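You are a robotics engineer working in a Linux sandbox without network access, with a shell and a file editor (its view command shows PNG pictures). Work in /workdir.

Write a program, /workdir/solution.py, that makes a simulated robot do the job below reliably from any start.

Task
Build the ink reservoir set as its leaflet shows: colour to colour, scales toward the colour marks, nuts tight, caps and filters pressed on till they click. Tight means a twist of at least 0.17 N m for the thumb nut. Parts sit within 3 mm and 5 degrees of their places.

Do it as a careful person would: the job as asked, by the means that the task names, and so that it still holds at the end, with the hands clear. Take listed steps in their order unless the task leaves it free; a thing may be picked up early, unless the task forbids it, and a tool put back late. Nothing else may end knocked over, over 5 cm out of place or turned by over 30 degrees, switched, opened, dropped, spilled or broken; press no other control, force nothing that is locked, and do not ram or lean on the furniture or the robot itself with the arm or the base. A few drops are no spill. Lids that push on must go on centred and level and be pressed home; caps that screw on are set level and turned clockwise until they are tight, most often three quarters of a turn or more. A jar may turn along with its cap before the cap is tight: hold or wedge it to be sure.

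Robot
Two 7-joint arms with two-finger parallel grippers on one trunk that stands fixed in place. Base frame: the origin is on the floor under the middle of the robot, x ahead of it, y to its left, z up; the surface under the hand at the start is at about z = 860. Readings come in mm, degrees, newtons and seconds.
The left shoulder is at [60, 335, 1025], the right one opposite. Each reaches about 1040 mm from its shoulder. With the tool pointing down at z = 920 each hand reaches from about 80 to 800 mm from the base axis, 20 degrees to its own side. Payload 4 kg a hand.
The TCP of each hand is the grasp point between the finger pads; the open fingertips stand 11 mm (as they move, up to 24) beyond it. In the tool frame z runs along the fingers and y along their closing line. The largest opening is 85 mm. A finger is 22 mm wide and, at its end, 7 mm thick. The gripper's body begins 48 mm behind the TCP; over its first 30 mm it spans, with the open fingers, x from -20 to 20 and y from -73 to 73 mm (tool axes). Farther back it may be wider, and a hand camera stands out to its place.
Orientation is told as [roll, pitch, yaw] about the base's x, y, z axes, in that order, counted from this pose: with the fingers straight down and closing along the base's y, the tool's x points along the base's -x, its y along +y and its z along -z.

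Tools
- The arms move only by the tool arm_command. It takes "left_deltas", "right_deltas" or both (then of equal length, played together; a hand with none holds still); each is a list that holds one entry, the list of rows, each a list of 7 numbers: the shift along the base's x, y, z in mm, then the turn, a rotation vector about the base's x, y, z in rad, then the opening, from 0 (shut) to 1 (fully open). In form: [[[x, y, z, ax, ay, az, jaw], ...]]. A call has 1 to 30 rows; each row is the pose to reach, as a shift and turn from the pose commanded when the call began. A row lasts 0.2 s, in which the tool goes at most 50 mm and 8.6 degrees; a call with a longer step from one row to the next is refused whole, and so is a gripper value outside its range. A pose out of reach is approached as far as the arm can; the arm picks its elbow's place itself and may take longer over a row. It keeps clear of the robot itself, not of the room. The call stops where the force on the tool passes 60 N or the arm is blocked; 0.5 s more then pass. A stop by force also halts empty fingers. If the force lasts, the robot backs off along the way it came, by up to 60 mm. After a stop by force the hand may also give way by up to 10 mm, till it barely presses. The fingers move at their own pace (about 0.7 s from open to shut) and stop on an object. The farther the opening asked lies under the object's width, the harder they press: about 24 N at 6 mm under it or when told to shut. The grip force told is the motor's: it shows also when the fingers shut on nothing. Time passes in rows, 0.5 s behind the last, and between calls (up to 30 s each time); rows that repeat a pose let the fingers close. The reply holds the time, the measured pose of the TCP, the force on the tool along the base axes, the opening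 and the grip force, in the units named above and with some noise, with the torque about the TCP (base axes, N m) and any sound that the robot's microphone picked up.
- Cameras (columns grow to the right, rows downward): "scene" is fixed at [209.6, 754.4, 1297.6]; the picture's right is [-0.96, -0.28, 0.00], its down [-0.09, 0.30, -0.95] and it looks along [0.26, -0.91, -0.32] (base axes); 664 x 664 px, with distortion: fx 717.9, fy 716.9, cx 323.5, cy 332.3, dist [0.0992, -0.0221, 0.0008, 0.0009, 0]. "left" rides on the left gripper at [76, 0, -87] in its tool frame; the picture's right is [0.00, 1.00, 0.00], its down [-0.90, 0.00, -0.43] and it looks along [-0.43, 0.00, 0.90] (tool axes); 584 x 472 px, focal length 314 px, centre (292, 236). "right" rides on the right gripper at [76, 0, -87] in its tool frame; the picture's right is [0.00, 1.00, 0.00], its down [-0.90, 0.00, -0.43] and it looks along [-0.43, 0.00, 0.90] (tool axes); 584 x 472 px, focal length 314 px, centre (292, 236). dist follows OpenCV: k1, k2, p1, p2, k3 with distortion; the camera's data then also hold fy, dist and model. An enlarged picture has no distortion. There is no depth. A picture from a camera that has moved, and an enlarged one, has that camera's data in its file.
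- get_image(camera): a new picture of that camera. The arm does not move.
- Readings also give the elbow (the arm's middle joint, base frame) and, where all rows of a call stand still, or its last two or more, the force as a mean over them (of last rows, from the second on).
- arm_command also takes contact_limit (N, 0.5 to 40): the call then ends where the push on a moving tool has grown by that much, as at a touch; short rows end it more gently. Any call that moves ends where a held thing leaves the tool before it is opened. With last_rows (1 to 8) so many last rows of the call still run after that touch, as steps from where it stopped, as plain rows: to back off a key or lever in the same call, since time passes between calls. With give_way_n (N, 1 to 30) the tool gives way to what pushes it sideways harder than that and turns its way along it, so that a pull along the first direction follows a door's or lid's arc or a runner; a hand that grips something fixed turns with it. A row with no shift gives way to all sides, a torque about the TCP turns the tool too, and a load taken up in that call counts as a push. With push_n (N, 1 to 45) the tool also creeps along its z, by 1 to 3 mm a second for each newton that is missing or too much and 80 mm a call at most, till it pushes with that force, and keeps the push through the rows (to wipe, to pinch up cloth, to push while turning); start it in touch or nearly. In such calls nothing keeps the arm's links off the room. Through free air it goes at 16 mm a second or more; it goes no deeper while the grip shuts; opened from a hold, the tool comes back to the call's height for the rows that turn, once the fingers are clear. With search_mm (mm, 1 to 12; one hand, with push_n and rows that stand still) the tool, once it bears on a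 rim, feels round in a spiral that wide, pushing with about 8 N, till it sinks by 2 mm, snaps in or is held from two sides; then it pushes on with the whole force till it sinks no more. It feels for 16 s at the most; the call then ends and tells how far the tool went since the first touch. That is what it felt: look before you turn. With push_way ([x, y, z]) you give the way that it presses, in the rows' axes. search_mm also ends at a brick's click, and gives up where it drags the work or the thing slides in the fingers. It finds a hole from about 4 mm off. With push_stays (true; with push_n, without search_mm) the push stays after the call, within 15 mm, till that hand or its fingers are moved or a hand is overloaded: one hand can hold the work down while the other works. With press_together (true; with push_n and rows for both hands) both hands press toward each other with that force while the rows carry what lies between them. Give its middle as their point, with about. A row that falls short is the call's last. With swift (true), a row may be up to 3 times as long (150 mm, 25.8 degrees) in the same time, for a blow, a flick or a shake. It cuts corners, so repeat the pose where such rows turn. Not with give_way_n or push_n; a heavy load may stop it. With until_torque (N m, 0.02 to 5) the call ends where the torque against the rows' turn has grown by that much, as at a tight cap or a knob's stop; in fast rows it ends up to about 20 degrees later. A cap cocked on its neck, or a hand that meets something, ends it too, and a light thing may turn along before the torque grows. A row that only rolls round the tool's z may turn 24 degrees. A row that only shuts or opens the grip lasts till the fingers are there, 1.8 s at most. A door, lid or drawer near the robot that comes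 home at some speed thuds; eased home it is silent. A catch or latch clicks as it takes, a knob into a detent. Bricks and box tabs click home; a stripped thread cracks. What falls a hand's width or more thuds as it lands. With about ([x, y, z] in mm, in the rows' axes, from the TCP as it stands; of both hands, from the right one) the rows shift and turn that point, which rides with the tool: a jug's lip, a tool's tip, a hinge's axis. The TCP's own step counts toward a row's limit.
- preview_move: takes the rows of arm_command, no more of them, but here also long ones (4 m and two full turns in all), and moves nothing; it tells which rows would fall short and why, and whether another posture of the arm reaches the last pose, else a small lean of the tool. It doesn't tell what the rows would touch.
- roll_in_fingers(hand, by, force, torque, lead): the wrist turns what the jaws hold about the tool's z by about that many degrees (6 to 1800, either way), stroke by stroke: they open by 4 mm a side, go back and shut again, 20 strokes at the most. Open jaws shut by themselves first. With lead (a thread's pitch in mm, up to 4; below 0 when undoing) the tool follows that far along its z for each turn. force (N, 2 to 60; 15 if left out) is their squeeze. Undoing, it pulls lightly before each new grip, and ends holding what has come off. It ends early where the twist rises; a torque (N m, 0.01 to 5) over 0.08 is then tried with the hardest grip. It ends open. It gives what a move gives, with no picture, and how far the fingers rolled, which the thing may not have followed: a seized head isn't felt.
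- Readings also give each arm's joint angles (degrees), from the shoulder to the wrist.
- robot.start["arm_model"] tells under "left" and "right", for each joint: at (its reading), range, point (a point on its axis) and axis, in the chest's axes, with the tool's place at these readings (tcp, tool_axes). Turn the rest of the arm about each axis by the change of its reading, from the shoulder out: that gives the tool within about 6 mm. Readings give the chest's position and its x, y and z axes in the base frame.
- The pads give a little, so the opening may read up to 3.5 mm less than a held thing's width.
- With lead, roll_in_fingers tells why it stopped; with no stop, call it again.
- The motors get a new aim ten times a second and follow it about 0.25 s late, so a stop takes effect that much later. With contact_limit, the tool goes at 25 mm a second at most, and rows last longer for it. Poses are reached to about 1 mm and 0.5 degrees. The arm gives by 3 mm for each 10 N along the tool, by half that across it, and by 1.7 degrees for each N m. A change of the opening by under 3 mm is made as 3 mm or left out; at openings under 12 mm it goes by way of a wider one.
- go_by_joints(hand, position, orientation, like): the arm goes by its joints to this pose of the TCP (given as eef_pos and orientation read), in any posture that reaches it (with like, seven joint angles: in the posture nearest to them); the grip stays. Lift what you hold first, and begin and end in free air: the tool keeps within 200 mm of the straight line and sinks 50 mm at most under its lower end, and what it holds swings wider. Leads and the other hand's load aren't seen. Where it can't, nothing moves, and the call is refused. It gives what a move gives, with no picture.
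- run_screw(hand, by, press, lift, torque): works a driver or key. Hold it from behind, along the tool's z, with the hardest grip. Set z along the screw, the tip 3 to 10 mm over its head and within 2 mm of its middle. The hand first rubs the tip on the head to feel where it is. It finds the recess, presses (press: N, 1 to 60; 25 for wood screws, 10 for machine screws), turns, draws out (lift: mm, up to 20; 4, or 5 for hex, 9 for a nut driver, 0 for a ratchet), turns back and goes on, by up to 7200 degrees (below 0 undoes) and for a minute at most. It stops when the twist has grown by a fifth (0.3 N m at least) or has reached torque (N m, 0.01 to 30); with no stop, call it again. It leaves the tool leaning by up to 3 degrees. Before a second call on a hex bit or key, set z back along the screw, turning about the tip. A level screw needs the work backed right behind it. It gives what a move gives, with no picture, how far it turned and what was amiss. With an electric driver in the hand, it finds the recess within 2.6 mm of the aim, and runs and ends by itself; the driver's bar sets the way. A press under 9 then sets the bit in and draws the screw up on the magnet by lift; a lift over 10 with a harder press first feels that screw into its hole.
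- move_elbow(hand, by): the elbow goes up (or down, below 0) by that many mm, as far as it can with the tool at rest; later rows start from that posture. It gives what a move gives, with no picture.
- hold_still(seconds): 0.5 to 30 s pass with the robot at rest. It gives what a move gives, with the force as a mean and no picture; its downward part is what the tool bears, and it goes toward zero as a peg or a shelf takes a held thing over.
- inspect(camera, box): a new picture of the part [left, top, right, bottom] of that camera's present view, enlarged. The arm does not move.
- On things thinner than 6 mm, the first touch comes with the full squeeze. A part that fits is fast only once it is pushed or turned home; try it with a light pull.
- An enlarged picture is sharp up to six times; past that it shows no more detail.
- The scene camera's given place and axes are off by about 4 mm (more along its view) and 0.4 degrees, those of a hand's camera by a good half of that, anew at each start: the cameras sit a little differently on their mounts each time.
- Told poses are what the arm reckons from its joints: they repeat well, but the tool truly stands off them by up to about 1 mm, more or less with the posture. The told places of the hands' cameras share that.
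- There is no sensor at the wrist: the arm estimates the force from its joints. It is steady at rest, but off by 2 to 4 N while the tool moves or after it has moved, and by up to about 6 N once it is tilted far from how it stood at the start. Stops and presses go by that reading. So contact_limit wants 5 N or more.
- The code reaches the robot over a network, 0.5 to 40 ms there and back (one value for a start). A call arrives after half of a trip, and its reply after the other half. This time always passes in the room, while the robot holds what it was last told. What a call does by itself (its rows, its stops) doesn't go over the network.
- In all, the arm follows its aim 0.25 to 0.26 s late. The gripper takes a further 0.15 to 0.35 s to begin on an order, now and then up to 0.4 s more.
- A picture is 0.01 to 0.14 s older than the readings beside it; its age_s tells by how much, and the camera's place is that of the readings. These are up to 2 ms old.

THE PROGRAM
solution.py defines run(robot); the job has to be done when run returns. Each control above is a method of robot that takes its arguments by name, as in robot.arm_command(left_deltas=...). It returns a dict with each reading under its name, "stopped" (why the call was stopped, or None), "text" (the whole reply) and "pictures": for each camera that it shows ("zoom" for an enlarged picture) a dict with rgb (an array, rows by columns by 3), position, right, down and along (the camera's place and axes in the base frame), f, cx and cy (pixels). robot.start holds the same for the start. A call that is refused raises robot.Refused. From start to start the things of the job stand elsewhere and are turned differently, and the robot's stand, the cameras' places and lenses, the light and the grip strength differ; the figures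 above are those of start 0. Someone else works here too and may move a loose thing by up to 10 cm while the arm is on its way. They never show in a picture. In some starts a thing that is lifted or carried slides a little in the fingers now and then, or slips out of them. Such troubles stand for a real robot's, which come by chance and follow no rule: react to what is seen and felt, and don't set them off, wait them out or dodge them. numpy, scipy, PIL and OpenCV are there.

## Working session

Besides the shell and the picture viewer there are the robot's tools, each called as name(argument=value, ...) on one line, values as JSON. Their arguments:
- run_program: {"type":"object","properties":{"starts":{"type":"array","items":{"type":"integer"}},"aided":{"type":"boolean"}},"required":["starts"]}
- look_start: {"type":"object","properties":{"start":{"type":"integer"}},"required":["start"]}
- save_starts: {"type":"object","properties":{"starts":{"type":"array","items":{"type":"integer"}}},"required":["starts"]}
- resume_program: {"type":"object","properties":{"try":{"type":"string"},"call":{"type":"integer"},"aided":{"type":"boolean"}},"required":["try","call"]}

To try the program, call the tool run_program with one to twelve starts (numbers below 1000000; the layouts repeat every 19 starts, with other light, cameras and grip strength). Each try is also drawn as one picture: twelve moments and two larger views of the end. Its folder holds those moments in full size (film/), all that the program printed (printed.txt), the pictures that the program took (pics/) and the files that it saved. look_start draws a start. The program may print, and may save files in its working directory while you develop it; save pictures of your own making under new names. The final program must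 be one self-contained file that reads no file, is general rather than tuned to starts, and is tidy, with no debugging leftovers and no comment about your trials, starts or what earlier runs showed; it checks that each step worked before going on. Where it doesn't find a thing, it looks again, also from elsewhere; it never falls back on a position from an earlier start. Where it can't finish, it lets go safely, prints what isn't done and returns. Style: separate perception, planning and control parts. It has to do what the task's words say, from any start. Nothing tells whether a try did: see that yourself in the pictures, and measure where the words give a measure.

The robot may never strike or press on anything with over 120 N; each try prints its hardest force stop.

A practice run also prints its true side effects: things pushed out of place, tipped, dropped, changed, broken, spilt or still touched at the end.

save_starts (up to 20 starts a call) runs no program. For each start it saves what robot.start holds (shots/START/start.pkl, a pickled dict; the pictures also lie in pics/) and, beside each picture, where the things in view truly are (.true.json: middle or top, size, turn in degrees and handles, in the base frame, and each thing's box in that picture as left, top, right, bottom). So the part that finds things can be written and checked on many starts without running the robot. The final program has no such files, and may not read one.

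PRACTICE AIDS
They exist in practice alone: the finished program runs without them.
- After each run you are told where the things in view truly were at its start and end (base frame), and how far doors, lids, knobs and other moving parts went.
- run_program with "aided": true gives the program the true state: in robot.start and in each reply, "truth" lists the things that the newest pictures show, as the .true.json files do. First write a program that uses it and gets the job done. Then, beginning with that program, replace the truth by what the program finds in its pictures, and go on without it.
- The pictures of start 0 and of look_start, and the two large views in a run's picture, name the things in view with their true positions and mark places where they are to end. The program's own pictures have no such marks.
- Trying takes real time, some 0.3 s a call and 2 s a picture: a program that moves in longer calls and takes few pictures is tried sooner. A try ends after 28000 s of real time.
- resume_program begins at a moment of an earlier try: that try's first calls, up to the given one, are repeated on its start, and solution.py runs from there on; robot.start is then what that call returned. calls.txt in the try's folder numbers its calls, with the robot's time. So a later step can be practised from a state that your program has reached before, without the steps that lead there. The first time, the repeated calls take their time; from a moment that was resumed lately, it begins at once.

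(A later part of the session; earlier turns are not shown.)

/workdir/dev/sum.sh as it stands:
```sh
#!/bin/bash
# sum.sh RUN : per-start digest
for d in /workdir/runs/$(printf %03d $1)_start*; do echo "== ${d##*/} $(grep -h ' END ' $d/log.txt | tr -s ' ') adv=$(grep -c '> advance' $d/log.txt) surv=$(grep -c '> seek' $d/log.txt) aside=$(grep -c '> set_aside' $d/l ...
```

run_program(starts=[95,109,114,115,117,118,120,122,125,126,130,132], aided=false)

```text
start 95: the program ran to its end; ended at 1391 s after 895 calls; force stops 0; side effects: none; picture: runs/046_start95/film.png
truly, at the start (base frame, mm): port seal middle [402.0, 18.0, 865.0], turned -92.0 degrees; black reservoir middle [633.0, 133.0, 910.0], turned 165.0 degrees; port seal middle [411.0, -75.0, 868.0], turned -106.0 degrees; blue reservoir middle [459.0, 139.0, 910.0], turned 26.0 degrees; port seal middle [532.0, -47.0, 871.0], turned -104.0 degrees; pink reservoir middle [616.0, 215.0, 910.0], turned -88.0 degrees; port seal middle [505.0, -266.0, 871.0], turned -104.0 degrees; yellow reservoir middle [536.0, 199.0, 910.0], turned 31.0 degrees; strap bar middle [461.0, -50.0, 878.0], turned -90.0 degrees; thumb nut middle [690.0, -313.0, 867.0], turned -104.0 degrees; thumb nut middle [688.0, -263.0, 867.0], turned -62.0 degrees; black filler cap middle [637.0, -291.0, 873.0], turned 162.0 degrees; blue filler cap middle [508.0, -181.0, 873.0], turned -35.0 degrees; pink filler cap middle [572.0, -299.0, 873.0], turned 170.0 degrees; yellow filler cap middle [442.0, -320.0, 873.0], turned -103.0 degrees; black vent filter middle [411.0, -182.0, 870.0], turned -23.0 degrees
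truly, at the end (base frame, mm): port seal middle [604.0, 25.0, 876.0], turned -3.0 degrees; black reservoir middle [605.0, 25.0, 915.0], turned -90.0 degrees; blue reservoir middle [605.0, -25.0, 915.0], turned -90.0 degrees; pink reservoir middle [605.0, -75.0, 915.0], turned -90.0 degrees; yellow reservoir middle [605.0, -124.0, 915.0], turned -90.0 degrees; strap bar middle [609.0, -51.0, 947.0], turned -90.0 degrees; thumb nut middle [608.0, -166.0, 958.0], turned 86.0 degrees; thumb nut middle [609.0, 66.0, 958.0], turned -96.0 degrees; black filler cap middle [589.0, 25.0, 950.0], turned 162.0 degrees; blue filler cap middle [589.0, -25.0, 950.0], turned -21.0 degrees; pink filler cap middle [588.0, -75.0, 950.0], turned -161.0 degrees; yellow filler cap middle [588.0, -124.0, 950.0], turned 77.0 degrees; black vent filter middle [625.0, 25.0, 962.0], turned -38.0 degrees; blue vent filter middle [625.0, -25.0, 962.0], turned 102.0 degrees; pink vent filter middle [625.0, -75.0, 962.0], turned -139.0 degrees; yellow vent filter middle [625.0, -124.0, 962.0], turned -81.0 degrees

start 109: the program ran to its end; ended at 1568 s after 1018 calls; force stops 0; side effects: none; picture: runs/046_start109/film.png
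truly, at the start (base frame, mm): port seal middle [411.0, 79.0, 865.0], turned -6.0 degrees; black reservoir middle [616.0, 135.0, 910.0], turned -96.0 degrees; port seal middle [402.0, -147.0, 865.0], turned 134.0 degrees; blue reservoir middle [545.0, 131.0, 910.0], turned 21.0 degrees; port seal middle [541.0, -261.0, 871.0], turned 37.0 degrees; pink reservoir middle [643.0, 214.0, 910.0], turned -177.0 degrees; port seal middle [592.0, -291.0, 871.0], turned 35.0 degrees; yellow reservoir middle [480.0, 218.0, 910.0], turned -56.0 degrees; strap bar middle [461.0, -50.0, 878.0], turned -90.0 degrees; thumb nut middle [653.0, -221.0, 873.0], turned 67.0 degrees; thumb nut middle [402.0, -31.0, 867.0], turned -11.0 degrees; black filler cap middle [440.0, -241.0, 873.0], turned 168.0 degrees; blue filler cap middle [497.0, -174.0, 873.0], turned -28.0 degrees; pink filler cap middle [480.0, -215.0, 873.0], turned -107.0 degrees; yellow filler cap middle [689.0, -156.0, 867.0], turned 42.0 degrees; black vent filter middle [660.0, -284.0, 876.0], turned -81.0 degrees
truly, at the end (base frame, mm): black reservoir middle [605.0, 26.0, 915.0], turned -90.0 degrees; blue reservoir middle [605.0, -24.0, 915.0], turned -90.0 degrees; pink reservoir middle [604.0, -74.0, 915.0], turned -90.0 degrees; yellow reservoir middle [605.0, -124.0, 915.0], turned -90.0 degrees; strap bar middle [609.0, -49.0, 947.0], turned -90.0 degrees; thumb nut middle [609.0, -165.0, 958.0], turned -76.0 degrees; thumb nut middle [608.0, 67.0, 958.0], turned -37.0 degrees; black filler cap middle [588.0, 26.0, 950.0], turned -12.0 degrees; blue filler cap middle [589.0, -24.0, 950.0], turned -58.0 degrees; pink filler cap middle [588.0, -74.0, 950.0], turned -106.0 degrees; yellow filler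 cap middle [589.0, -124.0, 950.0], turned 57.0 degrees; black vent filter middle [625.0, 26.0, 962.0], turned -127.0 degrees; blue vent filter middle [625.0, -24.0, 962.0], turned 102.0 degrees; pink vent filter middle [624.0, -74.0, 962.0], turned -157.0 degrees; yellow vent filter middle [625.0, -124.0, 962.0], turned 142.0 degrees; teal t-shirt middle [558.0, 380.0, 882.0], its own corners (two of the hem, then the upper outer ends) [[507.0, 357.0, 863.0], [562.0, 386.0, 862.0], [590.0, 318.0, 861.0], [514.0, 495.0, 861.0]], the middle of its top edge [603.0, 415.0, 862.0], 22% lying open

start 114: the program ran to its end; ended at 1462 s after 932 calls; force stops 0; side effects: none; picture: runs/046_start114/film.png
truly, at the start (base frame, mm): port seal middle [402.0, 18.0, 865.0], turned -92.0 degrees; black reservoir middle [633.0, 133.0, 910.0], turned 165.0 degrees; port seal middle [411.0, -75.0, 868.0], turned -106.0 degrees; blue reservoir middle [459.0, 139.0, 910.0], turned 26.0 degrees; port seal middle [532.0, -47.0, 871.0], turned -104.0 degrees; pink reservoir middle [616.0, 215.0, 910.0], turned -88.0 degrees; port seal middle [505.0, -266.0, 871.0], turned -104.0 degrees; yellow reservoir middle [536.0, 199.0, 910.0], turned 31.0 degrees; strap bar middle [461.0, -50.0, 878.0], turned -90.0 degrees; thumb nut middle [690.0, -313.0, 867.0], turned -104.0 degrees; thumb nut middle [688.0, -263.0, 867.0], turned -62.0 degrees; black filler cap middle [637.0, -291.0, 873.0], turned 162.0 degrees; blue filler cap middle [508.0, -181.0, 873.0], turned -35.0 degrees; pink filler cap middle [572.0, -299.0, 873.0], turned 170.0 degrees; yellow filler cap middle [442.0, -320.0, 873.0], turned -103.0 degrees; black vent filter middle [411.0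, -182.0, 870.0], turned -23.0 degrees
truly, at the end (base frame, mm): port seal middle [604.0, 26.0, 876.0], turned 0.0 degrees; black reservoir middle [605.0, 25.0, 915.0], turned -90.0 degrees; blue reservoir middle [605.0, -24.0, 915.0], turned -90.0 degrees; pink reservoir middle [605.0, -74.0, 915.0], turned -90.0 degrees; yellow reservoir middle [605.0, -124.0, 915.0], turned -90.0 degrees; strap bar middle [608.0, -50.0, 947.0], turned -90.0 degrees; thumb nut middle [608.0, -165.0, 958.0], turned 70.0 degrees; thumb nut middle [608.0, 67.0, 958.0], turned -87.0 degrees; black filler cap middle [588.0, 25.0, 951.0], turned 162.0 degrees; blue filler cap middle [588.0, -24.0, 950.0], turned -22.0 degrees; pink filler cap middle [588.0, -74.0, 950.0], turned 170.0 degrees; yellow filler cap middle [588.0, -124.0, 950.0], turned -103.0 degrees; black vent filter middle [625.0, 25.0, 962.0], turned -9.0 degrees; blue vent filter middle [625.0, -24.0, 962.0], turned 102.0 degrees; pink vent filter middle [625.0, -74.0, 962.0], turned -139.0 degrees; yellow vent filter middle [625.0, -124.0, 962.0], turned 174.0 degrees

start 115: the program ran to its end; ended at 1563 s after 1021 calls; force stops 0; side effects: none; picture: runs/046_start115/film.png
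truly, at the start (base frame, mm): port seal middle [561.0, 124.0, 871.0], turned 76.0 degrees; black reservoir middle [616.0, 135.0, 910.0], turned -96.0 degrees; port seal middle [501.0, 92.0, 871.0], turned 162.0 degrees; blue reservoir middle [463.0, 156.0, 910.0], turned -15.0 degrees; port seal middle [408.0, -126.0, 865.0], turned 13.0 degrees; pink reservoir middle [616.0, 215.0, 910.0], turned -88.0 degrees; port seal middle [620.0, -237.0, 871.0], turned 29.0 degrees; yellow reservoir middle [535.0, 224.0, 910.0], turned 83.0 degrees; strap bar middle [461.0, -50.0, 878.0], turned -90.0 degrees; thumb nut middle [585.0, -296.0, 873.0], turned 31.0 degrees; thumb nut middle [689.0, -176.0, 867.0], turned -7.0 degrees; black filler cap middle [494.0, -274.0, 873.0], turned 129.0 degrees; blue filler cap middle [522.0, -187.0, 873.0], turned 139.0 degrees; pink filler cap middle [690.0, -103.0, 867.0], turned -67.0 degrees; yellow filler cap middle [635.0, -334.0, 873.0], turned -73.0 degrees; black vent filter middle [432.0, -290.0, 876.0], turned 16.0 degrees
truly, at the end (base frame, mm): black reservoir middle [605.0, 26.0, 915.0], turned -90.0 degrees; blue reservoir middle [605.0, -25.0, 915.0], turned -90.0 degrees; pink reservoir middle [605.0, -75.0, 915.0], turned -90.0 degrees; yellow reservoir middle [605.0, -124.0, 915.0], turned -90.0 degrees; strap bar middle [607.0, -51.0, 947.0], turned -90.0 degrees; thumb nut middle [608.0, -166.0, 958.0], turned 1.0 degrees; thumb nut middle [608.0, 66.0, 958.0], turned -37.0 degrees; black filler cap middle [588.0, 26.0, 950.0], turned 129.0 degrees; blue filler cap middle [588.0, -25.0, 950.0], turned 154.0 degrees; pink filler cap middle [588.0, -75.0, 950.0], turned -65.0 degrees; yellow filler cap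 middle [588.0, -124.0, 950.0], turned 2.0 degrees; black vent filter middle [625.0, 26.0, 962.0], turned -149.0 degrees; blue vent filter middle [625.0, -25.0, 962.0], turned 123.0 degrees; pink vent filter middle [625.0, -75.0, 962.0], turned -127.0 degrees; yellow vent filter middle [625.0, -124.0, 962.0], turned -101.0 degrees; teal t-shirt middle [558.0, 380.0, 882.0], its own corners (two of the hem, then the upper outer ends) [[507.0, 357.0, 863.0], [562.0, 386.0, 862.0], [590.0, 318.0, 861.0], [514.0, 495.0, 861.0]], the middle of its top edge [603.0, 415.0, 862.0], 22% lying open

start 117: the program ran to its end; ended at 1730 s after 1056 calls; force stops 0; side effects: none; picture: runs/046_start117/film.png
truly, at the start (base frame, mm): port seal middle [691.0, 212.0, 865.0], turned -170.0 degrees; black reservoir middle [626.0, 131.0, 910.0], turned -75.0 degrees; port seal middle [506.0, 146.0, 871.0], turned -28.0 degrees; blue reservoir middle [516.0, 90.0, 910.0], turned 99.0 degrees; port seal middle [439.0, 202.0, 871.0], turned 7.0 degrees; pink reservoir middle [616.0, 215.0, 910.0], turned -88.0 degrees; port seal middle [559.0, 212.0, 871.0], turned 17.0 degrees; yellow reservoir middle [506.0, 215.0, 910.0], turned -84.0 degrees; strap bar middle [461.0, -50.0, 878.0], turned -90.0 degrees; thumb nut middle [533.0, -172.0, 873.0], turned -76.0 degrees; thumb nut middle [401.0, -238.0, 867.0], turned -109.0 degrees; black filler cap middle [703.0, -22.0, 867.0], turned 94.0 degrees; blue filler cap middle [654.0, -218.0, 873.0], turned -62.0 degrees; pink filler cap middle [450.0, -215.0, 873.0], turned 87.0 degrees; yellow filler cap middle [600.0, -290.0, 873.0], turned 57.0 degrees; black vent filter middle [495.0, -11.0, 876.0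], turned 27.0 degrees
truly, at the end (base frame, mm): black reservoir middle [605.0, 26.0, 915.0], turned -90.0 degrees; blue reservoir middle [605.0, -24.0, 915.0], turned -90.0 degrees; pink reservoir middle [605.0, -75.0, 915.0], turned -90.0 degrees; yellow reservoir middle [605.0, -124.0, 915.0], turned -90.0 degrees; strap bar middle [608.0, -50.0, 947.0], turned -90.0 degrees; thumb nut middle [608.0, -166.0, 958.0], turned 118.0 degrees; thumb nut middle [608.0, 66.0, 958.0], turned -141.0 degrees; black filler cap middle [589.0, 26.0, 950.0], turned -133.0 degrees; blue filler cap middle [589.0, -24.0, 950.0], turned -47.0 degrees; pink filler cap middle [588.0, -75.0, 950.0], turned 86.0 degrees; yellow filler cap middle [588.0, -124.0, 950.0], turned 58.0 degrees; black vent filter middle [625.0, 26.0, 962.0], turned 26.0 degrees; blue vent filter middle [625.0, -24.0, 962.0], turned -63.0 degrees; pink vent filter middle [625.0, -74.0, 962.0], turned 94.0 degrees; yellow vent filter middle [625.0, -124.0, 962.0], turned 165.0 degrees; teal t-shirt middle [558.0, 380.0, 882.0], its own corners (two of the hem, then the upper outer ends) [[507.0, 357.0, 863.0], [562.0, 386.0, 862.0], [590.0, 318.0, 861.0], [514.0, 495.0, 861.0]], the middle of its top edge [603.0, 415.0, 862.0], 22% lying open

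start 118: the program ran to its end; ended at 1452 s after 939 calls; force stops 0; side effects: none; picture: runs/046_start118/film.png
truly, at the start (base frame, mm): port seal middle [688.0, 230.0, 865.0], turned 102.0 degrees; black reservoir middle [591.0, 140.0, 910.0], turned 18.0 degrees; port seal middle [441.0, -320.0, 871.0], turned 11.0 degrees; blue reservoir middle [466.0, 138.0, 910.0], turned -144.0 degrees; port seal middle [689.0, -136.0, 865.0], turned -17.0 degrees; pink reservoir middle [616.0, 215.0, 910.0], turned -88.0 degrees; port seal middle [402.0, -95.0, 865.0], turned -129.0 degrees; yellow reservoir middle [506.0, 215.0, 910.0], turned -84.0 degrees; strap bar middle [461.0, -50.0, 878.0], turned -90.0 degrees; thumb nut middle [528.0, -71.0, 873.0], turned 49.0 degrees; thumb nut middle [606.0, -347.0, 873.0], turned -111.0 degrees; black filler cap middle [548.0, -273.0, 873.0], turned 76.0 degrees; blue filler cap middle [639.0, -207.0, 873.0], turned 47.0 degrees; pink filler cap middle [699.0, -177.0, 867.0], turned -112.0 degrees; yellow filler cap middle [527.0, -187.0, 873.0], turned 83.0 degrees; black vent filter middle [497.0, -264.0, 876.0], turned 77.0 degrees
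truly, at the end (base frame, mm): black reservoir middle [605.0, 26.0, 915.0], turned -90.0 degrees; blue reservoir middle [604.0, -24.0, 915.0], turned -90.0 degrees; pink reservoir middle [604.0, -74.0, 915.0], turned -90.0 degrees; port seal middle [604.0, 25.0, 876.0], turned 145.0 degrees; yellow reservoir middle [605.0, -124.0, 915.0], turned -90.0 degrees; strap bar middle [608.0, -50.0, 947.0], turned -90.0 degrees; thumb nut middle [608.0, -166.0, 958.0], turned -100.0 degrees; thumb nut middle [608.0, 66.0, 958.0], turned -64.0 degrees; black filler cap middle [588.0, 26.0, 950.0], turned 76.0 degrees; blue filler cap middle [588.0, -24.0, 950.0], turned -44.0 degrees; pink filler cap middle [588.0, -74.0, 950.0], turned -82.0 degrees; yellow filler cap middle [588.0, -124.0, 950.0], turned 99.0 degrees; black vent filter middle [625.0, 26.0, 962.0], turned 77.0 degrees; blue vent filter middle [624.0, -24.0, 962.0], turned -33.0 degrees; pink vent filter middle [624.0, -74.0, 962.0], turned 131.0 degrees; yellow vent filter middle [625.0, -124.0, 962.0], turned 37.0 degrees

start 120: the program ran to its end; ended at 1510 s after 1001 calls; force stops 0; side effects: none; picture: runs/046_start120/film.png
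truly, at the start (base frame, mm): port seal middle [409.0, -133.0, 865.0], turned 78.0 degrees; black reservoir middle [616.0, 135.0, 910.0], turned -96.0 degrees; port seal middle [688.0, 37.0, 865.0], turned -152.0 degrees; blue reservoir middle [489.0, 148.0, 910.0], turned -74.0 degrees; port seal middle [561.0, 172.0, 871.0], turned 17.0 degrees; pink reservoir middle [632.0, 209.0, 910.0], turned -43.0 degrees; port seal middle [637.0, -337.0, 871.0], turned -105.0 degrees; yellow reservoir middle [399.0, 198.0, 904.0], turned 177.0 degrees; strap bar middle [461.0, -50.0, 878.0], turned -90.0 degrees; thumb nut middle [555.0, -325.0, 873.0], turned 26.0 degrees; thumb nut middle [595.0, -227.0, 873.0], turned 61.0 degrees; black filler cap middle [499.0, 40.0, 873.0], turned -1.0 degrees; blue filler cap middle [520.0, -176.0, 873.0], turned -44.0 degrees; pink filler cap middle [450.0, -332.0, 873.0], turned 110.0 degrees; yellow filler cap middle [687.0, -158.0, 867.0], turned 1.0 degrees; black vent filter middle [443.0, -295.0, 876.0], turned -21.0 degrees
truly, at the end (base frame, mm): black reservoir middle [604.0, 25.0, 915.0], turned -90.0 degrees; blue reservoir middle [605.0, -25.0, 915.0], turned -90.0 degrees; pink reservoir middle [605.0, -75.0, 915.0], turned -90.0 degrees; yellow reservoir middle [605.0, -125.0, 915.0], turned -90.0 degrees; strap bar middle [609.0, -50.0, 947.0], turned -90.0 degrees; thumb nut middle [608.0, -166.0, 958.0], turned -46.0 degrees; thumb nut middle [608.0, 66.0, 958.0], turned 11.0 degrees; black filler cap middle [588.0, 25.0, 950.0], turned 0.0 degrees; blue filler cap middle [588.0, -25.0, 950.0], turned -29.0 degrees; pink filler cap middle [588.0, -75.0, 950.0], turned -131.0 degrees; yellow filler cap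 middle [588.0, -125.0, 950.0], turned 2.0 degrees; black vent filter middle [624.0, 25.0, 962.0], turned 155.0 degrees; blue vent filter middle [625.0, -25.0, 962.0], turned 135.0 degrees; pink vent filter middle [625.0, -75.0, 962.0], turned 103.0 degrees; yellow vent filter middle [625.0, -125.0, 962.0], turned 12.0 degrees; teal t-shirt middle [558.0, 380.0, 882.0], its own corners (two of the hem, then the upper outer ends) [[507.0, 357.0, 863.0], [562.0, 386.0, 862.0], [590.0, 318.0, 861.0], [514.0, 495.0, 861.0]], the middle of its top edge [603.0, 415.0, 862.0], 22% lying open

start 122: the program ran to its end; ended at 1385 s after 905 calls; force stops 0; side effects: none; picture: runs/046_start122/film.png
truly, at the start (base frame, mm): port seal middle [402.0, -160.0, 865.0], turned 127.0 degrees; black reservoir middle [616.0, 135.0, 910.0], turned -96.0 degrees; port seal middle [604.0, -291.0, 871.0], turned -4.0 degrees; blue reservoir middle [506.0, 135.0, 910.0], turned -92.0 degrees; port seal middle [528.0, -328.0, 871.0], turned -7.0 degrees; pink reservoir middle [616.0, 215.0, 910.0], turned -88.0 degrees; port seal middle [583.0, -208.0, 871.0], turned -132.0 degrees; yellow reservoir middle [506.0, 215.0, 910.0], turned -84.0 degrees; strap bar middle [461.0, -50.0, 878.0], turned -90.0 degrees; thumb nut middle [684.0, -323.0, 867.0], turned -103.0 degrees; thumb nut middle [695.0, -83.0, 867.0], turned 103.0 degrees; black filler cap middle [541.0, -280.0, 873.0], turned 140.0 degrees; blue filler cap middle [624.0, -332.0, 873.0], turned 136.0 degrees; pink filler cap middle [407.0, -45.0, 867.0], turned -104.0 degrees; yellow filler cap middle [636.0, -285.0, 873.0], turned -90.0 degrees; black vent filter middle [433.0, -263.0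, 876.0], turned 49.0 degrees
truly, at the end (base frame, mm): black reservoir middle [605.0, 25.0, 915.0], turned -90.0 degrees; blue reservoir middle [605.0, -25.0, 915.0], turned -90.0 degrees; pink reservoir middle [605.0, -75.0, 915.0], turned -90.0 degrees; yellow reservoir middle [604.0, -126.0, 915.0], turned -90.0 degrees; strap bar middle [608.0, -49.0, 947.0], turned -90.0 degrees; thumb nut middle [609.0, 66.0, 958.0], turned -126.0 degrees; thumb nut middle [608.0, -166.0, 958.0], turned 36.0 degrees; black filler cap middle [589.0, 25.0, 950.0], turned 142.0 degrees; blue filler cap middle [589.0, -25.0, 950.0], turned -148.0 degrees; pink filler cap middle [588.0, -75.0, 950.0], turned -105.0 degrees; yellow filler cap middle [587.0, -126.0, 950.0], turned -90.0 degrees; black vent filter middle [625.0, 25.0, 962.0], turned -86.0 degrees; blue vent filter middle [625.0, -25.0, 962.0], turned 169.0 degrees; pink vent filter middle [625.0, -75.0, 962.0], turned -31.0 degrees; yellow vent filter middle [624.0, -126.0, 962.0], turned 55.0 degrees; teal t-shirt middle [558.0, 380.0, 882.0], its own corners (two of the hem, then the upper outer ends) [[507.0, 357.0, 863.0], [562.0, 386.0, 862.0], [590.0, 318.0, 861.0], [514.0, 495.0, 861.0]], the middle of its top edge [603.0, 415.0, 862.0], 22% lying open

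start 125: the program ran to its end; ended at 1407 s after 904 calls; force stops 0; side effects: none; picture: runs/046_start125/film.png
truly, at the start (base frame, mm): port seal middle [643.0, -239.0, 871.0], turned -52.0 degrees; black reservoir middle [518.0, -127.0, 910.0], turned -107.0 degrees; port seal middle [687.0, 29.0, 865.0], turned -39.0 degrees; blue reservoir middle [498.0, 148.0, 910.0], turned 2.0 degrees; port seal middle [688.0, -83.0, 865.0], turned 51.0 degrees; pink reservoir middle [616.0, 215.0, 910.0], turned -88.0 degrees; port seal middle [542.0, 159.0, 871.0], turned 66.0 degrees; yellow reservoir middle [692.0, 120.0, 904.0], turned -180.0 degrees; strap bar middle [461.0, -50.0, 878.0], turned -90.0 degrees; thumb nut middle [650.0, -291.0, 873.0], turned 92.0 degrees; thumb nut middle [510.0, -215.0, 873.0], turned 151.0 degrees; black filler cap middle [455.0, -326.0, 873.0], turned -123.0 degrees; blue filler cap middle [505.0, 78.0, 873.0], turned 142.0 degrees; pink filler cap middle [585.0, -215.0, 873.0], turned 68.0 degrees; yellow filler cap middle [404.0, -265.0, 867.0], turned -18.0 degrees; black vent filter middle [451.0, -278.0, 876.0], turned 175.0 degrees
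truly, at the end (base frame, mm): black reservoir middle [605.0, 26.0, 915.0], turned -90.0 degrees; blue reservoir middle [605.0, -24.0, 915.0], turned -90.0 degrees; pink reservoir middle [605.0, -74.0, 915.0], turned -90.0 degrees; yellow reservoir middle [604.0, -125.0, 915.0], turned -90.0 degrees; strap bar middle [608.0, -50.0, 947.0], turned -90.0 degrees; thumb nut middle [608.0, 67.0, 958.0], turned 68.0 degrees; thumb nut middle [608.0, -165.0, 958.0], turned 127.0 degrees; black filler cap middle [588.0, 26.0, 950.0], turned -108.0 degrees; blue filler cap middle [588.0, -24.0, 950.0], turned 142.0 degrees; pink filler cap middle [588.0, -74.0, 950.0], turned 142.0 degrees; yellow filler cap middle [588.0, -125.0, 950.0], turned -18.0 degrees; black vent filter middle [625.0, 26.0, 962.0], turned 159.0 degrees; blue vent filter middle [625.0, -24.0, 962.0], turned 69.0 degrees; pink vent filter middle [625.0, -74.0, 962.0], turned -45.0 degrees; yellow vent filter middle [624.0, -125.0, 962.0], turned 131.0 degrees; teal t-shirt middle [558.0, 380.0, 882.0], its own corners (two of the hem, then the upper outer ends) [[507.0, 357.0, 863.0], [562.0, 386.0, 862.0], [590.0, 318.0, 861.0], [514.0, 495.0, 861.0]], the middle of its top edge [603.0, 415.0, 862.0], 22% lying open

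start 126: the program ran to its end; ended at 1504 s after 981 calls; force stops 0; side effects: none; picture: runs/046_start126/film.png
truly, at the start (base frame, mm): port seal middle [741.0, 14.0, 865.0], turned -133.0 degrees; black reservoir middle [626.0, 26.0, 910.0], turned 153.0 degrees; port seal middle [494.0, 146.0, 871.0], turned 123.0 degrees; blue reservoir middle [526.0, 28.0, 910.0], turned 44.0 degrees; port seal middle [731.0, -447.0, 868.0], turned -36.0 degrees; pink reservoir middle [666.0, 115.0, 910.0], turned -88.0 degrees; port seal middle [452.0, -350.0, 865.0], turned 77.0 degrees; yellow reservoir middle [556.0, 115.0, 910.0], turned -84.0 degrees; strap bar middle [511.0, -150.0, 878.0], turned -90.0 degrees; thumb nut middle [740.0, -82.0, 867.0], turned 1.0 degrees; thumb nut middle [451.0, -123.0, 867.0], turned -109.0 degrees; black filler cap middle [592.0, -422.0, 873.0], turned -92.0 degrees; blue filler cap middle [572.0, -286.0, 873.0], turned 89.0 degrees; pink filler cap middle [704.0, -315.0, 873.0], turned -95.0 degrees; yellow filler cap middle [534.0, -350.0, 873.0], turned -13.0 degrees; black vent filter middle [573.0, -253.0, 876.0], turned -97.0 degrees
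truly, at the end (base frame, mm): port seal middle [654.0, -126.0, 876.0], turned -53.0 degrees; black reservoir middle [655.0, -74.0, 915.0], turned -90.0 degrees; port seal middle [654.0, -175.0, 876.0], turned 90.0 degrees; blue reservoir middle [655.0, -125.0, 915.0], turned -90.0 degrees; pink reservoir middle [655.0, -174.0, 915.0], turned -90.0 degrees; yellow reservoir middle [655.0, -224.0, 915.0], turned -90.0 degrees; strap bar middle [658.0, -150.0, 947.0], turned -90.0 degrees; thumb nut middle [658.0, -266.0, 958.0], turned 129.0 degrees; thumb nut middle [659.0, -34.0, 958.0], turned -162.0 degrees; black filler cap middle [639.0, -74.0, 950.0], turned -92.0 degrees; blue filler cap middle [638.0, -125.0, 950.0], turned 44.0 degrees; pink filler cap middle [638.0, -174.0, 950.0], turned -80.0 degrees; yellow filler cap middle [638.0, -224.0, 950.0], turned -13.0 degrees; black vent filter middle [675.0, -74.0, 962.0], turned -128.0 degrees; blue vent filter middle [675.0, -125.0, 962.0], turned -114.0 degrees; pink vent filter middle [675.0, -174.0, 962.0], turned 55.0 degrees

start 130: the program ran to its end; ended at 1659 s after 1107 calls; force stops 0; side effects: none; picture: runs/046_start130/film.png
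truly, at the start (base frame, mm): port seal middle [719.0, -296.0, 871.0], turned 22.0 degrees; black reservoir middle [716.0, 85.0, 910.0], turned -96.0 degrees; port seal middle [618.0, -75.0, 871.0], turned -90.0 degrees; blue reservoir middle [630.0, 78.0, 910.0], turned 98.0 degrees; port seal middle [597.0, -181.0, 871.0], turned 6.0 degrees; pink reservoir middle [716.0, 165.0, 910.0], turned -88.0 degrees; port seal middle [637.0, -189.0, 871.0], turned 158.0 degrees; yellow reservoir middle [613.0, 139.0, 910.0], turned -98.0 degrees; strap bar middle [561.0, -100.0, 878.0], turned -90.0 degrees; thumb nut middle [717.0, -365.0, 873.0], turned 178.0 degrees; thumb nut middle [506.0, -121.0, 867.0], turned 140.0 degrees; black filler cap middle [580.0, -376.0, 873.0], turned -10.0 degrees; blue filler cap middle [620.0, -335.0, 873.0], turned 155.0 degrees; pink filler cap middle [629.0, -143.0, 873.0], turned 147.0 degrees; yellow filler cap middle [665.0, -380.0, 873.0], turned -64.0 degrees; black vent filter middle [782.0, -324.0, 870.0], turned 149.0 degrees
truly, at the end (base frame, mm): black reservoir middle [704.0, -25.0, 915.0], turned -90.0 degrees; blue reservoir middle [705.0, -74.0, 915.0], turned -90.0 degrees; pink reservoir middle [705.0, -124.0, 915.0], turned -90.0 degrees; yellow reservoir middle [705.0, -174.0, 915.0], turned -90.0 degrees; strap bar middle [709.0, -99.0, 947.0], turned -90.0 degrees; thumb nut middle [708.0, -216.0, 958.0], turned 95.0 degrees; thumb nut middle [709.0, 16.0, 958.0], turned 87.0 degrees; black filler cap middle [688.0, -25.0, 950.0], turned 5.0 degrees; blue filler cap middle [689.0, -74.0, 950.0], turned 156.0 degrees; pink filler cap middle [688.0, -124.0, 950.0], turned 149.0 degrees; yellow filler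 cap middle [688.0, -174.0, 950.0], turned -4.0 degrees; black vent filter middle [724.0, -25.0, 962.0], turned 150.0 degrees; blue vent filter middle [725.0, -74.0, 962.0], turned 149.0 degrees; pink vent filter middle [725.0, -124.0, 962.0], turned -25.0 degrees; yellow vent filter middle [725.0, -174.0, 962.0], turned 28.0 degrees; teal t-shirt middle [658.0, 330.0, 882.0], its own corners (two of the hem, then the upper outer ends) [[607.0, 307.0, 863.0], [662.0, 336.0, 862.0], [690.0, 268.0, 861.0], [614.0, 445.0, 861.0]], the middle of its top edge [703.0, 365.0, 862.0], 22% lying open

start 132: the program ran to its end; ended at 1457 s after 906 calls; force stops 0; side effects: none; picture: runs/046_start132/film.png
truly, at the start (base frame, mm): port seal middle [691.0, 171.0, 865.0], turned 26.0 degrees; black reservoir middle [616.0, 135.0, 910.0], turned -96.0 degrees; port seal middle [445.0, 229.0, 871.0], turned -11.0 degrees; blue reservoir middle [511.0, 82.0, 910.0], turned 6.0 degrees; port seal middle [435.0, 147.0, 871.0], turned -74.0 degrees; pink reservoir middle [592.0, 205.0, 910.0], turned 69.0 degrees; port seal middle [534.0, -62.0, 871.0], turned 42.0 degrees; yellow reservoir middle [506.0, 215.0, 910.0], turned -84.0 degrees; strap bar middle [461.0, -50.0, 878.0], turned -90.0 degrees; thumb nut middle [638.0, -299.0, 873.0], turned 49.0 degrees; thumb nut middle [571.0, -219.0, 873.0], turned -152.0 degrees; black filler cap middle [405.0, -374.0, 867.0], turned -176.0 degrees; blue filler cap middle [404.0, -175.0, 867.0], turned -67.0 degrees; pink filler cap middle [616.0, -247.0, 873.0], turned 17.0 degrees; yellow filler cap middle [543.0, -338.0, 873.0], turned 151.0 degrees; black vent filter middle [467.0, -331.0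, 876.0], turned -54.0 degrees
truly, at the end (base frame, mm): black reservoir middle [605.0, 25.0, 915.0], turned -90.0 degrees; blue reservoir middle [605.0, -24.0, 915.0], turned -90.0 degrees; pink reservoir middle [605.0, -74.0, 915.0], turned -90.0 degrees; yellow reservoir middle [605.0, -124.0, 915.0], turned -90.0 degrees; strap bar middle [608.0, -50.0, 947.0], turned -90.0 degrees; thumb nut middle [608.0, 66.0, 958.0], turned 22.0 degrees; thumb nut middle [608.0, -166.0, 958.0], turned 179.0 degrees; black filler cap middle [588.0, 25.0, 950.0], turned -71.0 degrees; blue filler cap middle [588.0, -24.0, 950.0], turned -68.0 degrees; pink filler cap middle [588.0, -74.0, 950.0], turned -13.0 degrees; yellow filler cap middle [588.0, -124.0, 950.0], turned -119.0 degrees; black vent filter middle [625.0, 25.0, 962.0], turned -54.0 degrees; blue vent filter middle [625.0, -24.0, 962.0], turned -6.0 degrees; pink vent filter middle [625.0, -74.0, 962.0], turned 11.0 degrees; yellow vent filter middle [625.0, -124.0, 962.0], turned 30.0 degrees; teal t-shirt middle [558.0, 380.0, 882.0], its own corners (two of the hem, then the upper outer ends) [[507.0, 357.0, 863.0], [562.0, 386.0, 862.0], [590.0, 318.0, 861.0], [514.0, 495.0, 861.0]], the middle of its top edge [603.0, 415.0, 862.0], 22% lying open
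```

```bash
cd /workdir && dev/sum.sh 46; for d in runs/046_*; do echo "${d##*/} snaps=$(grep -c 'heard: snap' $d/log.txt) tq=$(grep -c 'STOP.*\(twist\|torque\)' $d/log.txt) turnTrue=$(grep -c ' turn .*-> True' $d/log.txt) barlooks=$(grep -c 'fit_held strap' $d/log.txt) T=$(grep ' turn .*-> True' $d/log.txt | wc -l)"; done; grep -h -A6 "fit_held strap" runs/046_start95/log.txt | cut -c1-150 | tail -12; grep -n -B3 -A8 "black filler cap" runs/046_start114/log.txt | tail -30 | cut -c1-170
```

```text
== 046_start109 1018 1568 END real 2156 s adv=20 surv=0 aside=1 press=0
      2 STOP stopped in row 5 (right hand): it sank and bears again, or is held from two sides
      1 STOP stopped in row 10 (right hand): it sank and bears again, or is held from two sides
      1 PRINT Trying again: there is no way to carry the pink reservoir.
== 046_start114  932 1462 END real 2039 s adv=22 surv=0 aside=0 press=0
      1 STOP stopped in row 5 (left hand): it sank and bears again, or is held from two sides
      1 PRINT Trying again: the port seal has shifted in the fingers.
== 046_start115 1021 1563 END real 2135 s adv=19 surv=0 aside=2 press=0
      1 STOP stopped in row 5 (left hand): it sank and bears again, or is held from two sides
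      1 STOP stopped in row 10 (right hand): it sank and bears again, or is held from two sides
== 046_start117 1056 1730 END real 2218 s adv=22 surv=2 aside=2 press=0
      1 TXT heard: thud
      1 STOP stopped in row 5 (right hand): it sank and bears again, or is held from two sides
      1 STOP stopped in row 5 (left hand): the held thing left the tool
      1 STOP stopped in row 5 (left hand): it sank and bears again, or is held from two sides
      1 STOP stopped in row 4 (right hand): the held thing left the tool
      1 PRINT Trying again: the right arm was stopped in row 4 (right hand): the held thing left the tool; the command
== 046_start118  939 1452 END real 1983 s adv=21 surv=0 aside=0 press=1
      1 PRINT Trying again: the port seal is not on its seat.
== 046_start120 1001 1510 END real 2015 s adv=21 surv=1 aside=1 press=0
      1 STOP stopped in row 4 (right hand): the held thing left the tool
      1 PRINT Trying again: the right arm was stopped in row 4 (right hand): the held thing left the tool; the command
      1 PRINT Trying again: the black vent filter has shifted in the fingers.
== 046_start122  905 1385 END real 1756 s adv=19 surv=0 aside=1 press=0
      1 STOP stopped in row 5 (right hand): it sank and bears again, or is held from two sides
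      1 STOP stopped in row 10 (right hand): it sank and bears again, or is held from two sides
== 046_start125  904 1407 END real 1981 s adv=19 surv=0 aside=0 press=0
== 046_start126  981 1504 END real 2141 s adv=20 surv=0 aside=1 press=0
      2 STOP stopped in row 10 (right hand): it sank and bears again, or is held from two sides
      1 PRINT Trying again: the port seal has shifted in the fingers.
== 046_start130 1107 1659 END real 2178 s adv=20 surv=0 aside=2 press=0
      1 STOP stopped in row 7 (right hand): it sank and bears again, or is held from two sides
== 046_start132  906 1457 END real 2118 s adv=19 surv=0 aside=0 press=0
      1 STOP stopped in row 9 (right hand): it sank and bears again, or is held from two sides
      1 STOP stopped in row 5 (right hand): it sank and bears again, or is held from two sides
      1 STOP stopped in row 10 (right hand): it sank and bears again, or is held from two sides
== 046_start95  895 1391 END real 1892 s adv=19 surv=1 aside=0 press=0
046_start109 snaps=8 tq=2 turnTrue=2 barlooks=4 T=2
046_start114 snaps=8 tq=2 turnTrue=2 barlooks=4 T=2
046_start115 snaps=8 tq=2 turnTrue=2 barlooks=4 T=2
046_start117 snaps=8 tq=2 turnTrue=2 barlooks=4 T=2
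046_start118 snaps=8 tq=2 turnTrue=2 barlooks=4 T=2
046_start120 snaps=8 tq=2 turnTrue=2 barlooks=4 T=2
046_start122 snaps=8 tq=2 turnTrue=2 barlooks=4 T=2
046_start125 snaps=8 tq=2 turnTrue=2 barlooks=4 T=2
046_start126 snaps=8 tq=2 turnTrue=2 barlooks=4 T=2
046_start130 snaps=8 tq=2 turnTrue=2 barlooks=4 T=2
046_start132 snaps=8 tq=2 turnTrue=2 barlooks=4 T=2
046_start95 snaps=8 tq=2 turnTrue=2 barlooks=4 T=2
 348  520    fit_held strap bar -> S0.70 [-0.0, 0.0, 26.8]^0.0  w16.0 #126 
 350  522    fit_held strap bar -> S0.57 [-0.0, -0.1, 26.8]^0.0  w16.0 #127 
 352  524    fit_held strap bar -> S0.61 [-0.0, -0.1, 26.8]^0.0  w16.0 #128 
 354  524    fit_held strap bar -> S0.61 [-0.0, -0.1, 26.8]^0.0  w16.0 #129 
 355  524    align strap bar 0 -> [0.5, -2.1, -0.0]^0.0  
 359  530    feel [0.0, 0.0, 969.3] [-0.0, -0.0, -1.0] 10 -> 1.0 at[608.2, -51.3, 970.2]^0.1 w16.0 F0.7 T0.08 
 363  533    see_seated strap bar -> S0.81 [608.2, -50.7, 943.0]^0.0  #131 
 363  533  > advance thumb nut [0,1]
 363  533    plan thumb nut -> T2.5 right held[-0.9, -0.0, 29.0]^10.0 pick[682, -263, 889, -180, 10, 0] place[604, 65, 986, -180, 10, 0]  
 369  541    check thumb nut -> True [687.0, -262.6, 860.1]^0.0 n3  #132 (4.0s)
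15-  52   74    identify [413.3, -192.2, 867.0] -> None black vent filter [411.0, -182.1, 860.0]^0.0  #24 (3.3s)
16:  56   85    check black filler cap -> True [636.9, -290.6, 866.0]^0.0 n2  #26 (5.2s)
17-  57   85    check pink filler cap -> True [571.8, -298.4, 866.0]^0.0 n2  #27 (5.2s)
18-  58   85    check yellow vent filter -> True [620.0, -236.7, 866.0]^0.0 n2  #28 
19-  59   85    identify [566.9, -363.1, 906.0] -> None  #29 (53.2s)
20-  60   85    identify [683.5, -157.4, 867.0] -> None blue vent filter [687.2, -156.5, 860.0]^0.0  #30 (6.2s)
21-  64  102    check port seal -> True [530.5, -46.8, 866.0]^0.0 n2  #32 (4.1s)
22-  65  102    check blue filler cap -> True [505.8, -180.3, 866.0]^0.0 n2  #33 (10.1s)
23-  66  102    check pink vent filter -> True [518.3, -104.7, 866.0]^0.0 n1  #34 (12.5s)
24-  67  102    identify [409.1, -75.1, 867.0] -> None port seal [408.5, -74.7, 860.0]^0.0  #35 
--
231- 686 1146      turn thumb nut 950.8 -> True right arc165 at[607.0, -165.5, 978.7]^0.5 (14.6s)
232- 689 1148      see_seated thumb nut -> S0.79 [606.8, -166.0, 951.1]^0.0  #158 
233- 689 1148  > advance filler cap
234: 689 1148    plan black filler cap -> T4.4 right held[3.0, 0.0, 27.8]^0.0 pick[634, -291, 894, -180, 0, 0] place[584, 24, 970, -179, 0, 0]  (5.7s)
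235: 695 1160    check black filler cap -> True [637.7, -290.7, 865.9]^0.0 n3  #159 
236- 698 1164    feel [634.7, -290.7, 893.7] [-0.0, -0.0, -1.0] 10 -> -0.2 at[634.3, -290.9, 893.4]^0.1 w29.6 F-0.5 T-0.03 
237: 701 1166    fit_held black filler cap -> S0.77 [2.8, -0.3, 27.8]^0.0  w20.9 #161 
238: 703 1168    fit_held black filler cap -> S0.75 [2.8, -0.5, 27.9]^0.0  w20.9 #162 
239: 705 1172    fit_held black filler cap -> S0.70 [2.8, -0.1, 27.6]^0.0  w20.9 #163 
240: 707 1173    fit_held black filler cap -> S0.71 [2.8, -0.3, 27.6]^0.1  w20.9 #164 
241: 708 1173    align black filler cap black -> [-1.4, 10.1, 0.7]^0.1  
242- 712 1178    feel [0.0, 0.0, 969.9] [-0.0, -0.0, -1.0] 10 -> 1.6 at[584.1, 26.3, 971.5]^0.1 w20.9 F3.4 T0.02 
243- 713 1180      TXT heard: snap
244- 713 1180    push 17 2 None -> None at[584.0, 26.2, 970.6]^0.4 w20.9 F16.8 T0.06 (4.3s)
245- 717 1185  > advance filler cap [blue,pink,yellow]
246- 717 1185    plan blue filler cap -> T4.5 right held[-3.0, 0.0, 27.8]^0.0 pick[503, -179, 894, -15, 0, 0] place[584, -25, 970, 0, 0, 0]  (11.5s)
247- 723 1200    check blue filler cap -> True [506.3, -181.2, 865.9]^0.0 n3  #166 
248- 728 1206    feel [503.4, -180.5, 893.7] [-0.0, -0.0, -1.0] 10 -> 0.4 at[503.6, -180.5, 894.0]^0.2 w29.3 F0.9 T0.1 
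249- 731 1208    fit_held blue filler cap -> S0.56 [-3.2, -0.4, 27.8]^0.0  w20.9 #168 
```

```bash
cd /workdir && grep -n -B10 -A22 "no way to carry" runs/046_start109/log.txt | cut -c1-190; echo ------; grep -n -B3 -A14 "STOP.*left the tool" runs/046_start117/log.txt | cut -c1-170
```

```text
182- 372  544    fit_held yellow reservoir -> S0.75 [-6.6, -0.6, 56.5]^9.7  w56.4 #165 
183- 374  544    fit_held yellow reservoir -> S0.76 [-6.8, -0.2, 56.0]^10.0  w56.4 #166 
184- 375  544    align yellow reservoir yellow -> [-0.3, 0.7, -0.0]^0.0  
185- 379  550    feel [0.0, 0.0, 923.6] [-0.0, -0.0, -1.0] 10 -> 3.0 at[605.5, -120.9, 926.6]^9.9 w56.4 F4.6 T-0.09 
186- 384  554    see_seated yellow reservoir -> S0.84 [605.9, -123.9, 870.4]^0.2  #168 
187- 384  554  > advance reservoir [pink]
188- 384  554    plan pink reservoir -> T3.2 left held[0.0, 0.0, 56.2]^0.0 pick[644, 215, 922, 183, 0, 0] place[605, -73, 927, 270, 0, 0]  (6.7s)
189- 390  569    check pink reservoir -> True [643.3, 215.5, 865.6]^0.0 n3  #169 (4.8s)
190- 395  581    feel [643.3, 215.5, 921.8] [-0.0, -0.0, -1.0] 10 -> -0.5 at[643.6, 215.3, 921.3]^0.4 w67.2 F0.1 T0.0 
191- 398  583    fit_held pink reservoir -> S0.76 [-1.2, -0.5, 56.2]^0.6  w56.4 #171 
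192: 398  583  PRINT Trying again: there is no way to carry the pink reservoir.
193- 400  588  > put_down pink reservoir
194- 402  590    fit_held pink reservoir -> S0.83 [-1.0, -1.0, 56.4]^0.9  w56.1 #172 
195- 404  594    fit_held pink reservoir -> S0.71 [-1.0, -1.0, 56.6]^0.8  w56.1 #173 
196- 406  595    fit_held pink reservoir -> S0.77 [-1.0, -0.6, 56.2]^0.7  w56.1 #174 
197- 410  600    feel [0.0, 0.0, 915.3] [-0.0, -0.0, -1.0] 6 -> 1.0 at[305.5, -47.8, 916.2]^0.5 w56.1 F1.7 T0.05 
198- 414  604    check pink reservoir -> True [305.3, -49.4, 859.4]^0.0 n1  #175 
199- 414  604  > advance reservoir [pink]
200- 414  604    plan pink reservoir -> T1.4 left held[-6.3, 0.0, 55.7]^10.0 pick[305, -46, 915, 90, 10, 0] place[605, -70, 927, 90, 10, 0]  
201- 421  618    check pink reservoir -> True [305.8, -48.3, 859.4]^0.0 n2  #176 (3.9s)
202- 423  618    check yellow filler cap -> True [356.7, 41.3, 859.9]^0.0 n2  #178 
203- 425  628    feel [305.8, -44.8, 915.3] [-0.0, -0.0, -1.0] 10 -> -0.3 at[305.8, -44.5, 915.0]^10.0 w66.9 F0.8 T-0.07 
204- 428  630    fit_held pink reservoir -> S0.63 [-6.1, -0.2, 55.7]^9.4  w56.1 #179 
205- 430  632    fit_held pink reservoir -> S0.69 [-6.5, -0.2, 57.1]^9.5  w56.1 #180 
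206- 432  636    fit_held pink reservoir -> S0.72 [-6.5, -0.6, 56.8]^9.6  w56.1 #181 
207- 434  638    fit_held pink reservoir -> S0.73 [-7.2, -0.5, 56.8]^10.3  w56.1 #182 
208- 435  638    align pink reservoir pink -> [-0.0, 0.0, -0.0]^0.0  
209- 438  643    feel [0.0, 0.0, 924.4] [-0.0, -0.0, -1.0] 10 -> 2.9 at[604.9, -69.7, 927.3]^10.5 w56.1 F4.4 T-0.04 
210- 443  648    see_seated pink reservoir -> S0.82 [605.5, -73.4, 870.5]^0.2  #184 
211- 443  648  > advance strap bar [0]
212- 443  648    plan strap bar -> T3.3 right held[-0.0, -0.0, 26.8]^0.0 pick[463, -49, 901, -270, 0, 0] place[609, -48, 970, -270, 0, 0]  
213- 450  662    check strap bar -> True [462.2, -48.4, 873.9]^0.0 n3  #185 
214- 455  668    feel [462.2, -48.4, 900.7] [-0.0, -0.0, -1.0] 10 -> -0.5 at[461.6, -48.4, 900.2]^0.5 w24.9 F-0.8 T-0.01 
------
81- 212  351    feel [505.5, 146.4, 893.4] [-0.0, -0.0, -1.0] 10 -> -0.6 at[505.9, 146.7, 892.8]^0.1 w26.4 F0.1 T-0.05 
82- 215  353    fit_held port seal -> S0.54 [0.1, -0.0, 27.5]^0.0  w15.1 #103 
83- 216  356    TXT heard: thud
84: 216  356    STOP stopped in row 5 (left hand): the held thing left the tool
85- 216  356  PRINT Trying again: the left arm was stopped in row 5 (left hand): the held thing left the tool; the commanded pose is now the measured one.
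86- 218  357  > advance port seal [blue,pink,yellow]
87- 218  357    plan port seal -> T9.8 left held[-3.0, 0.0, 27.5]^0.0 pick[561, 212, 894, 180, 0, 0] place[603, -27, 898, 90, 0, 0]  (21.6s)
88- 218  357    plan port seal -> T5.7 right held[3.0, 0.0, 27.5]^0.0 pick[442, 203, 894, 0, 0, 0] place[603, -27, 898, -90, 0, 0]  (12.3s)
89- 225  384    check port seal -> True [439.3, 202.4, 866.0]^0.0 n3  #104 
90- 230  389    feel [442.3, 202.4, 893.5] [-0.0, -0.0, -1.0] 10 -> 0.4 at[441.7, 203.0, 894.0]^0.1 w26.8 F1.8 T0.25 
91- 233  391    fit_held port seal -> S0.66 [2.8, -0.1, 27.5]^0.0  w15.1 #106 
92- 235  393    fit_held port seal -> S0.70 [2.8, 0.2, 28.0]^0.0  w15.1 #107 
93- 237  396    fit_held port seal -> S0.78 [2.8, 0.5, 27.3]^0.0  w15.1 #108 
94- 239  397    fit_held port seal -> S0.89 [2.8, 0.4, 27.4]^0.0  w15.1 #109 
95- 240  397    align port seal blue -> [0.4, -1.0, 0.0]^0.0  
96- 243  401    feel [0.0, 0.0, 897.8] [-0.0, -0.0, -1.0] 10 -> 4.9 at[603.7, -26.9, 902.7]^0.4 w14.4 F7.4 T0.21 
97- 244  403      STOP stopped in row 5 (right hand): it sank and bears again, or is held from two sides
98- 244  403    push 12 -> None at[603.3, -27.6, 896.4]^0.6 w17.2 F2.7 T0.24 (3.5s)
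--
230- 653 1084    check thumb nut -> True [531.9, -171.8, 866.0]^0.0 n3  #188 
231- 658 1090    feel [531.9, -171.8, 893.1] [-0.0, -0.0, -1.0] 10 -> -0.8 at[532.4, -172.1, 892.3]^0.1 w33.1 F2.3 T-0.02 
232- 661 1092    fit_held thumb nut -> S0.57 [-0.4, 0.6, 27.1]^0.0  w23.6 #190 
233: 662 1094    STOP stopped in row 4 (right hand): the held thing left the tool
234- 662 1094  PRINT Trying again: the right arm was stopped in row 4 (right hand): the held thing left the tool; the commanded pose is now the measured one.
235- 664 1096  > advance thumb nut [1]
236- 664 1096    > seek thumb nut
237- 670 1105      identify [531.7, -172.3, 872.8] -> None thumb nut [530.7, -171.8, 865.9]^0.0  #192 
238- 670 1105    plan thumb nut -> T0.7 right held[-0.0, 0.0, 27.1]^0.0 pick[531, -172, 893, -180, 0, 0] place[607, -165, 984, -315, 0, 0]  
239- 675 1115    check thumb nut -> True [530.3, -171.8, 865.9]^0.0 n2  #193 
240- 678 1119    feel [530.3, -171.8, 893.0] [-0.0, -0.0, -1.0] 10 -> 0.0 at[530.3, -171.9, 893.0]^0.3 w33.6 F2.8 T0.17 
241- 681 1121    fit_held thumb nut -> S0.53 [-0.1, 0.5, 27.1]^0.0  w23.6 #195 
242- 683 1124    fit_held thumb nut -> S0.90 [-0.1, 0.6, 27.3]^0.0  w23.6 #196 
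243- 685 1128    fit_held thumb nut -> S0.85 [-0.1, 0.4, 27.2]^0.1  w23.6 #197 
244- 687 1129    fit_held thumb nut -> S0.87 [-0.1, 0.4, 27.0]^0.1  w23.6 #198 
245- 688 1129    align thumb nut 1 -> [0.4, 1.4, 0.0]^0.0  
246- 692 1134    feel [0.0, 0.0, 983.3] [-0.0, -0.0, -1.0] 6 -> 1.0 at[607.8, -164.6, 984.3]^0.4 w23.6 F3.0 T0.2 
247- 696 1137    see_seated thumb nut -> S0.75 [607.5, -164.7, 957.2]^0.0  #200 
```

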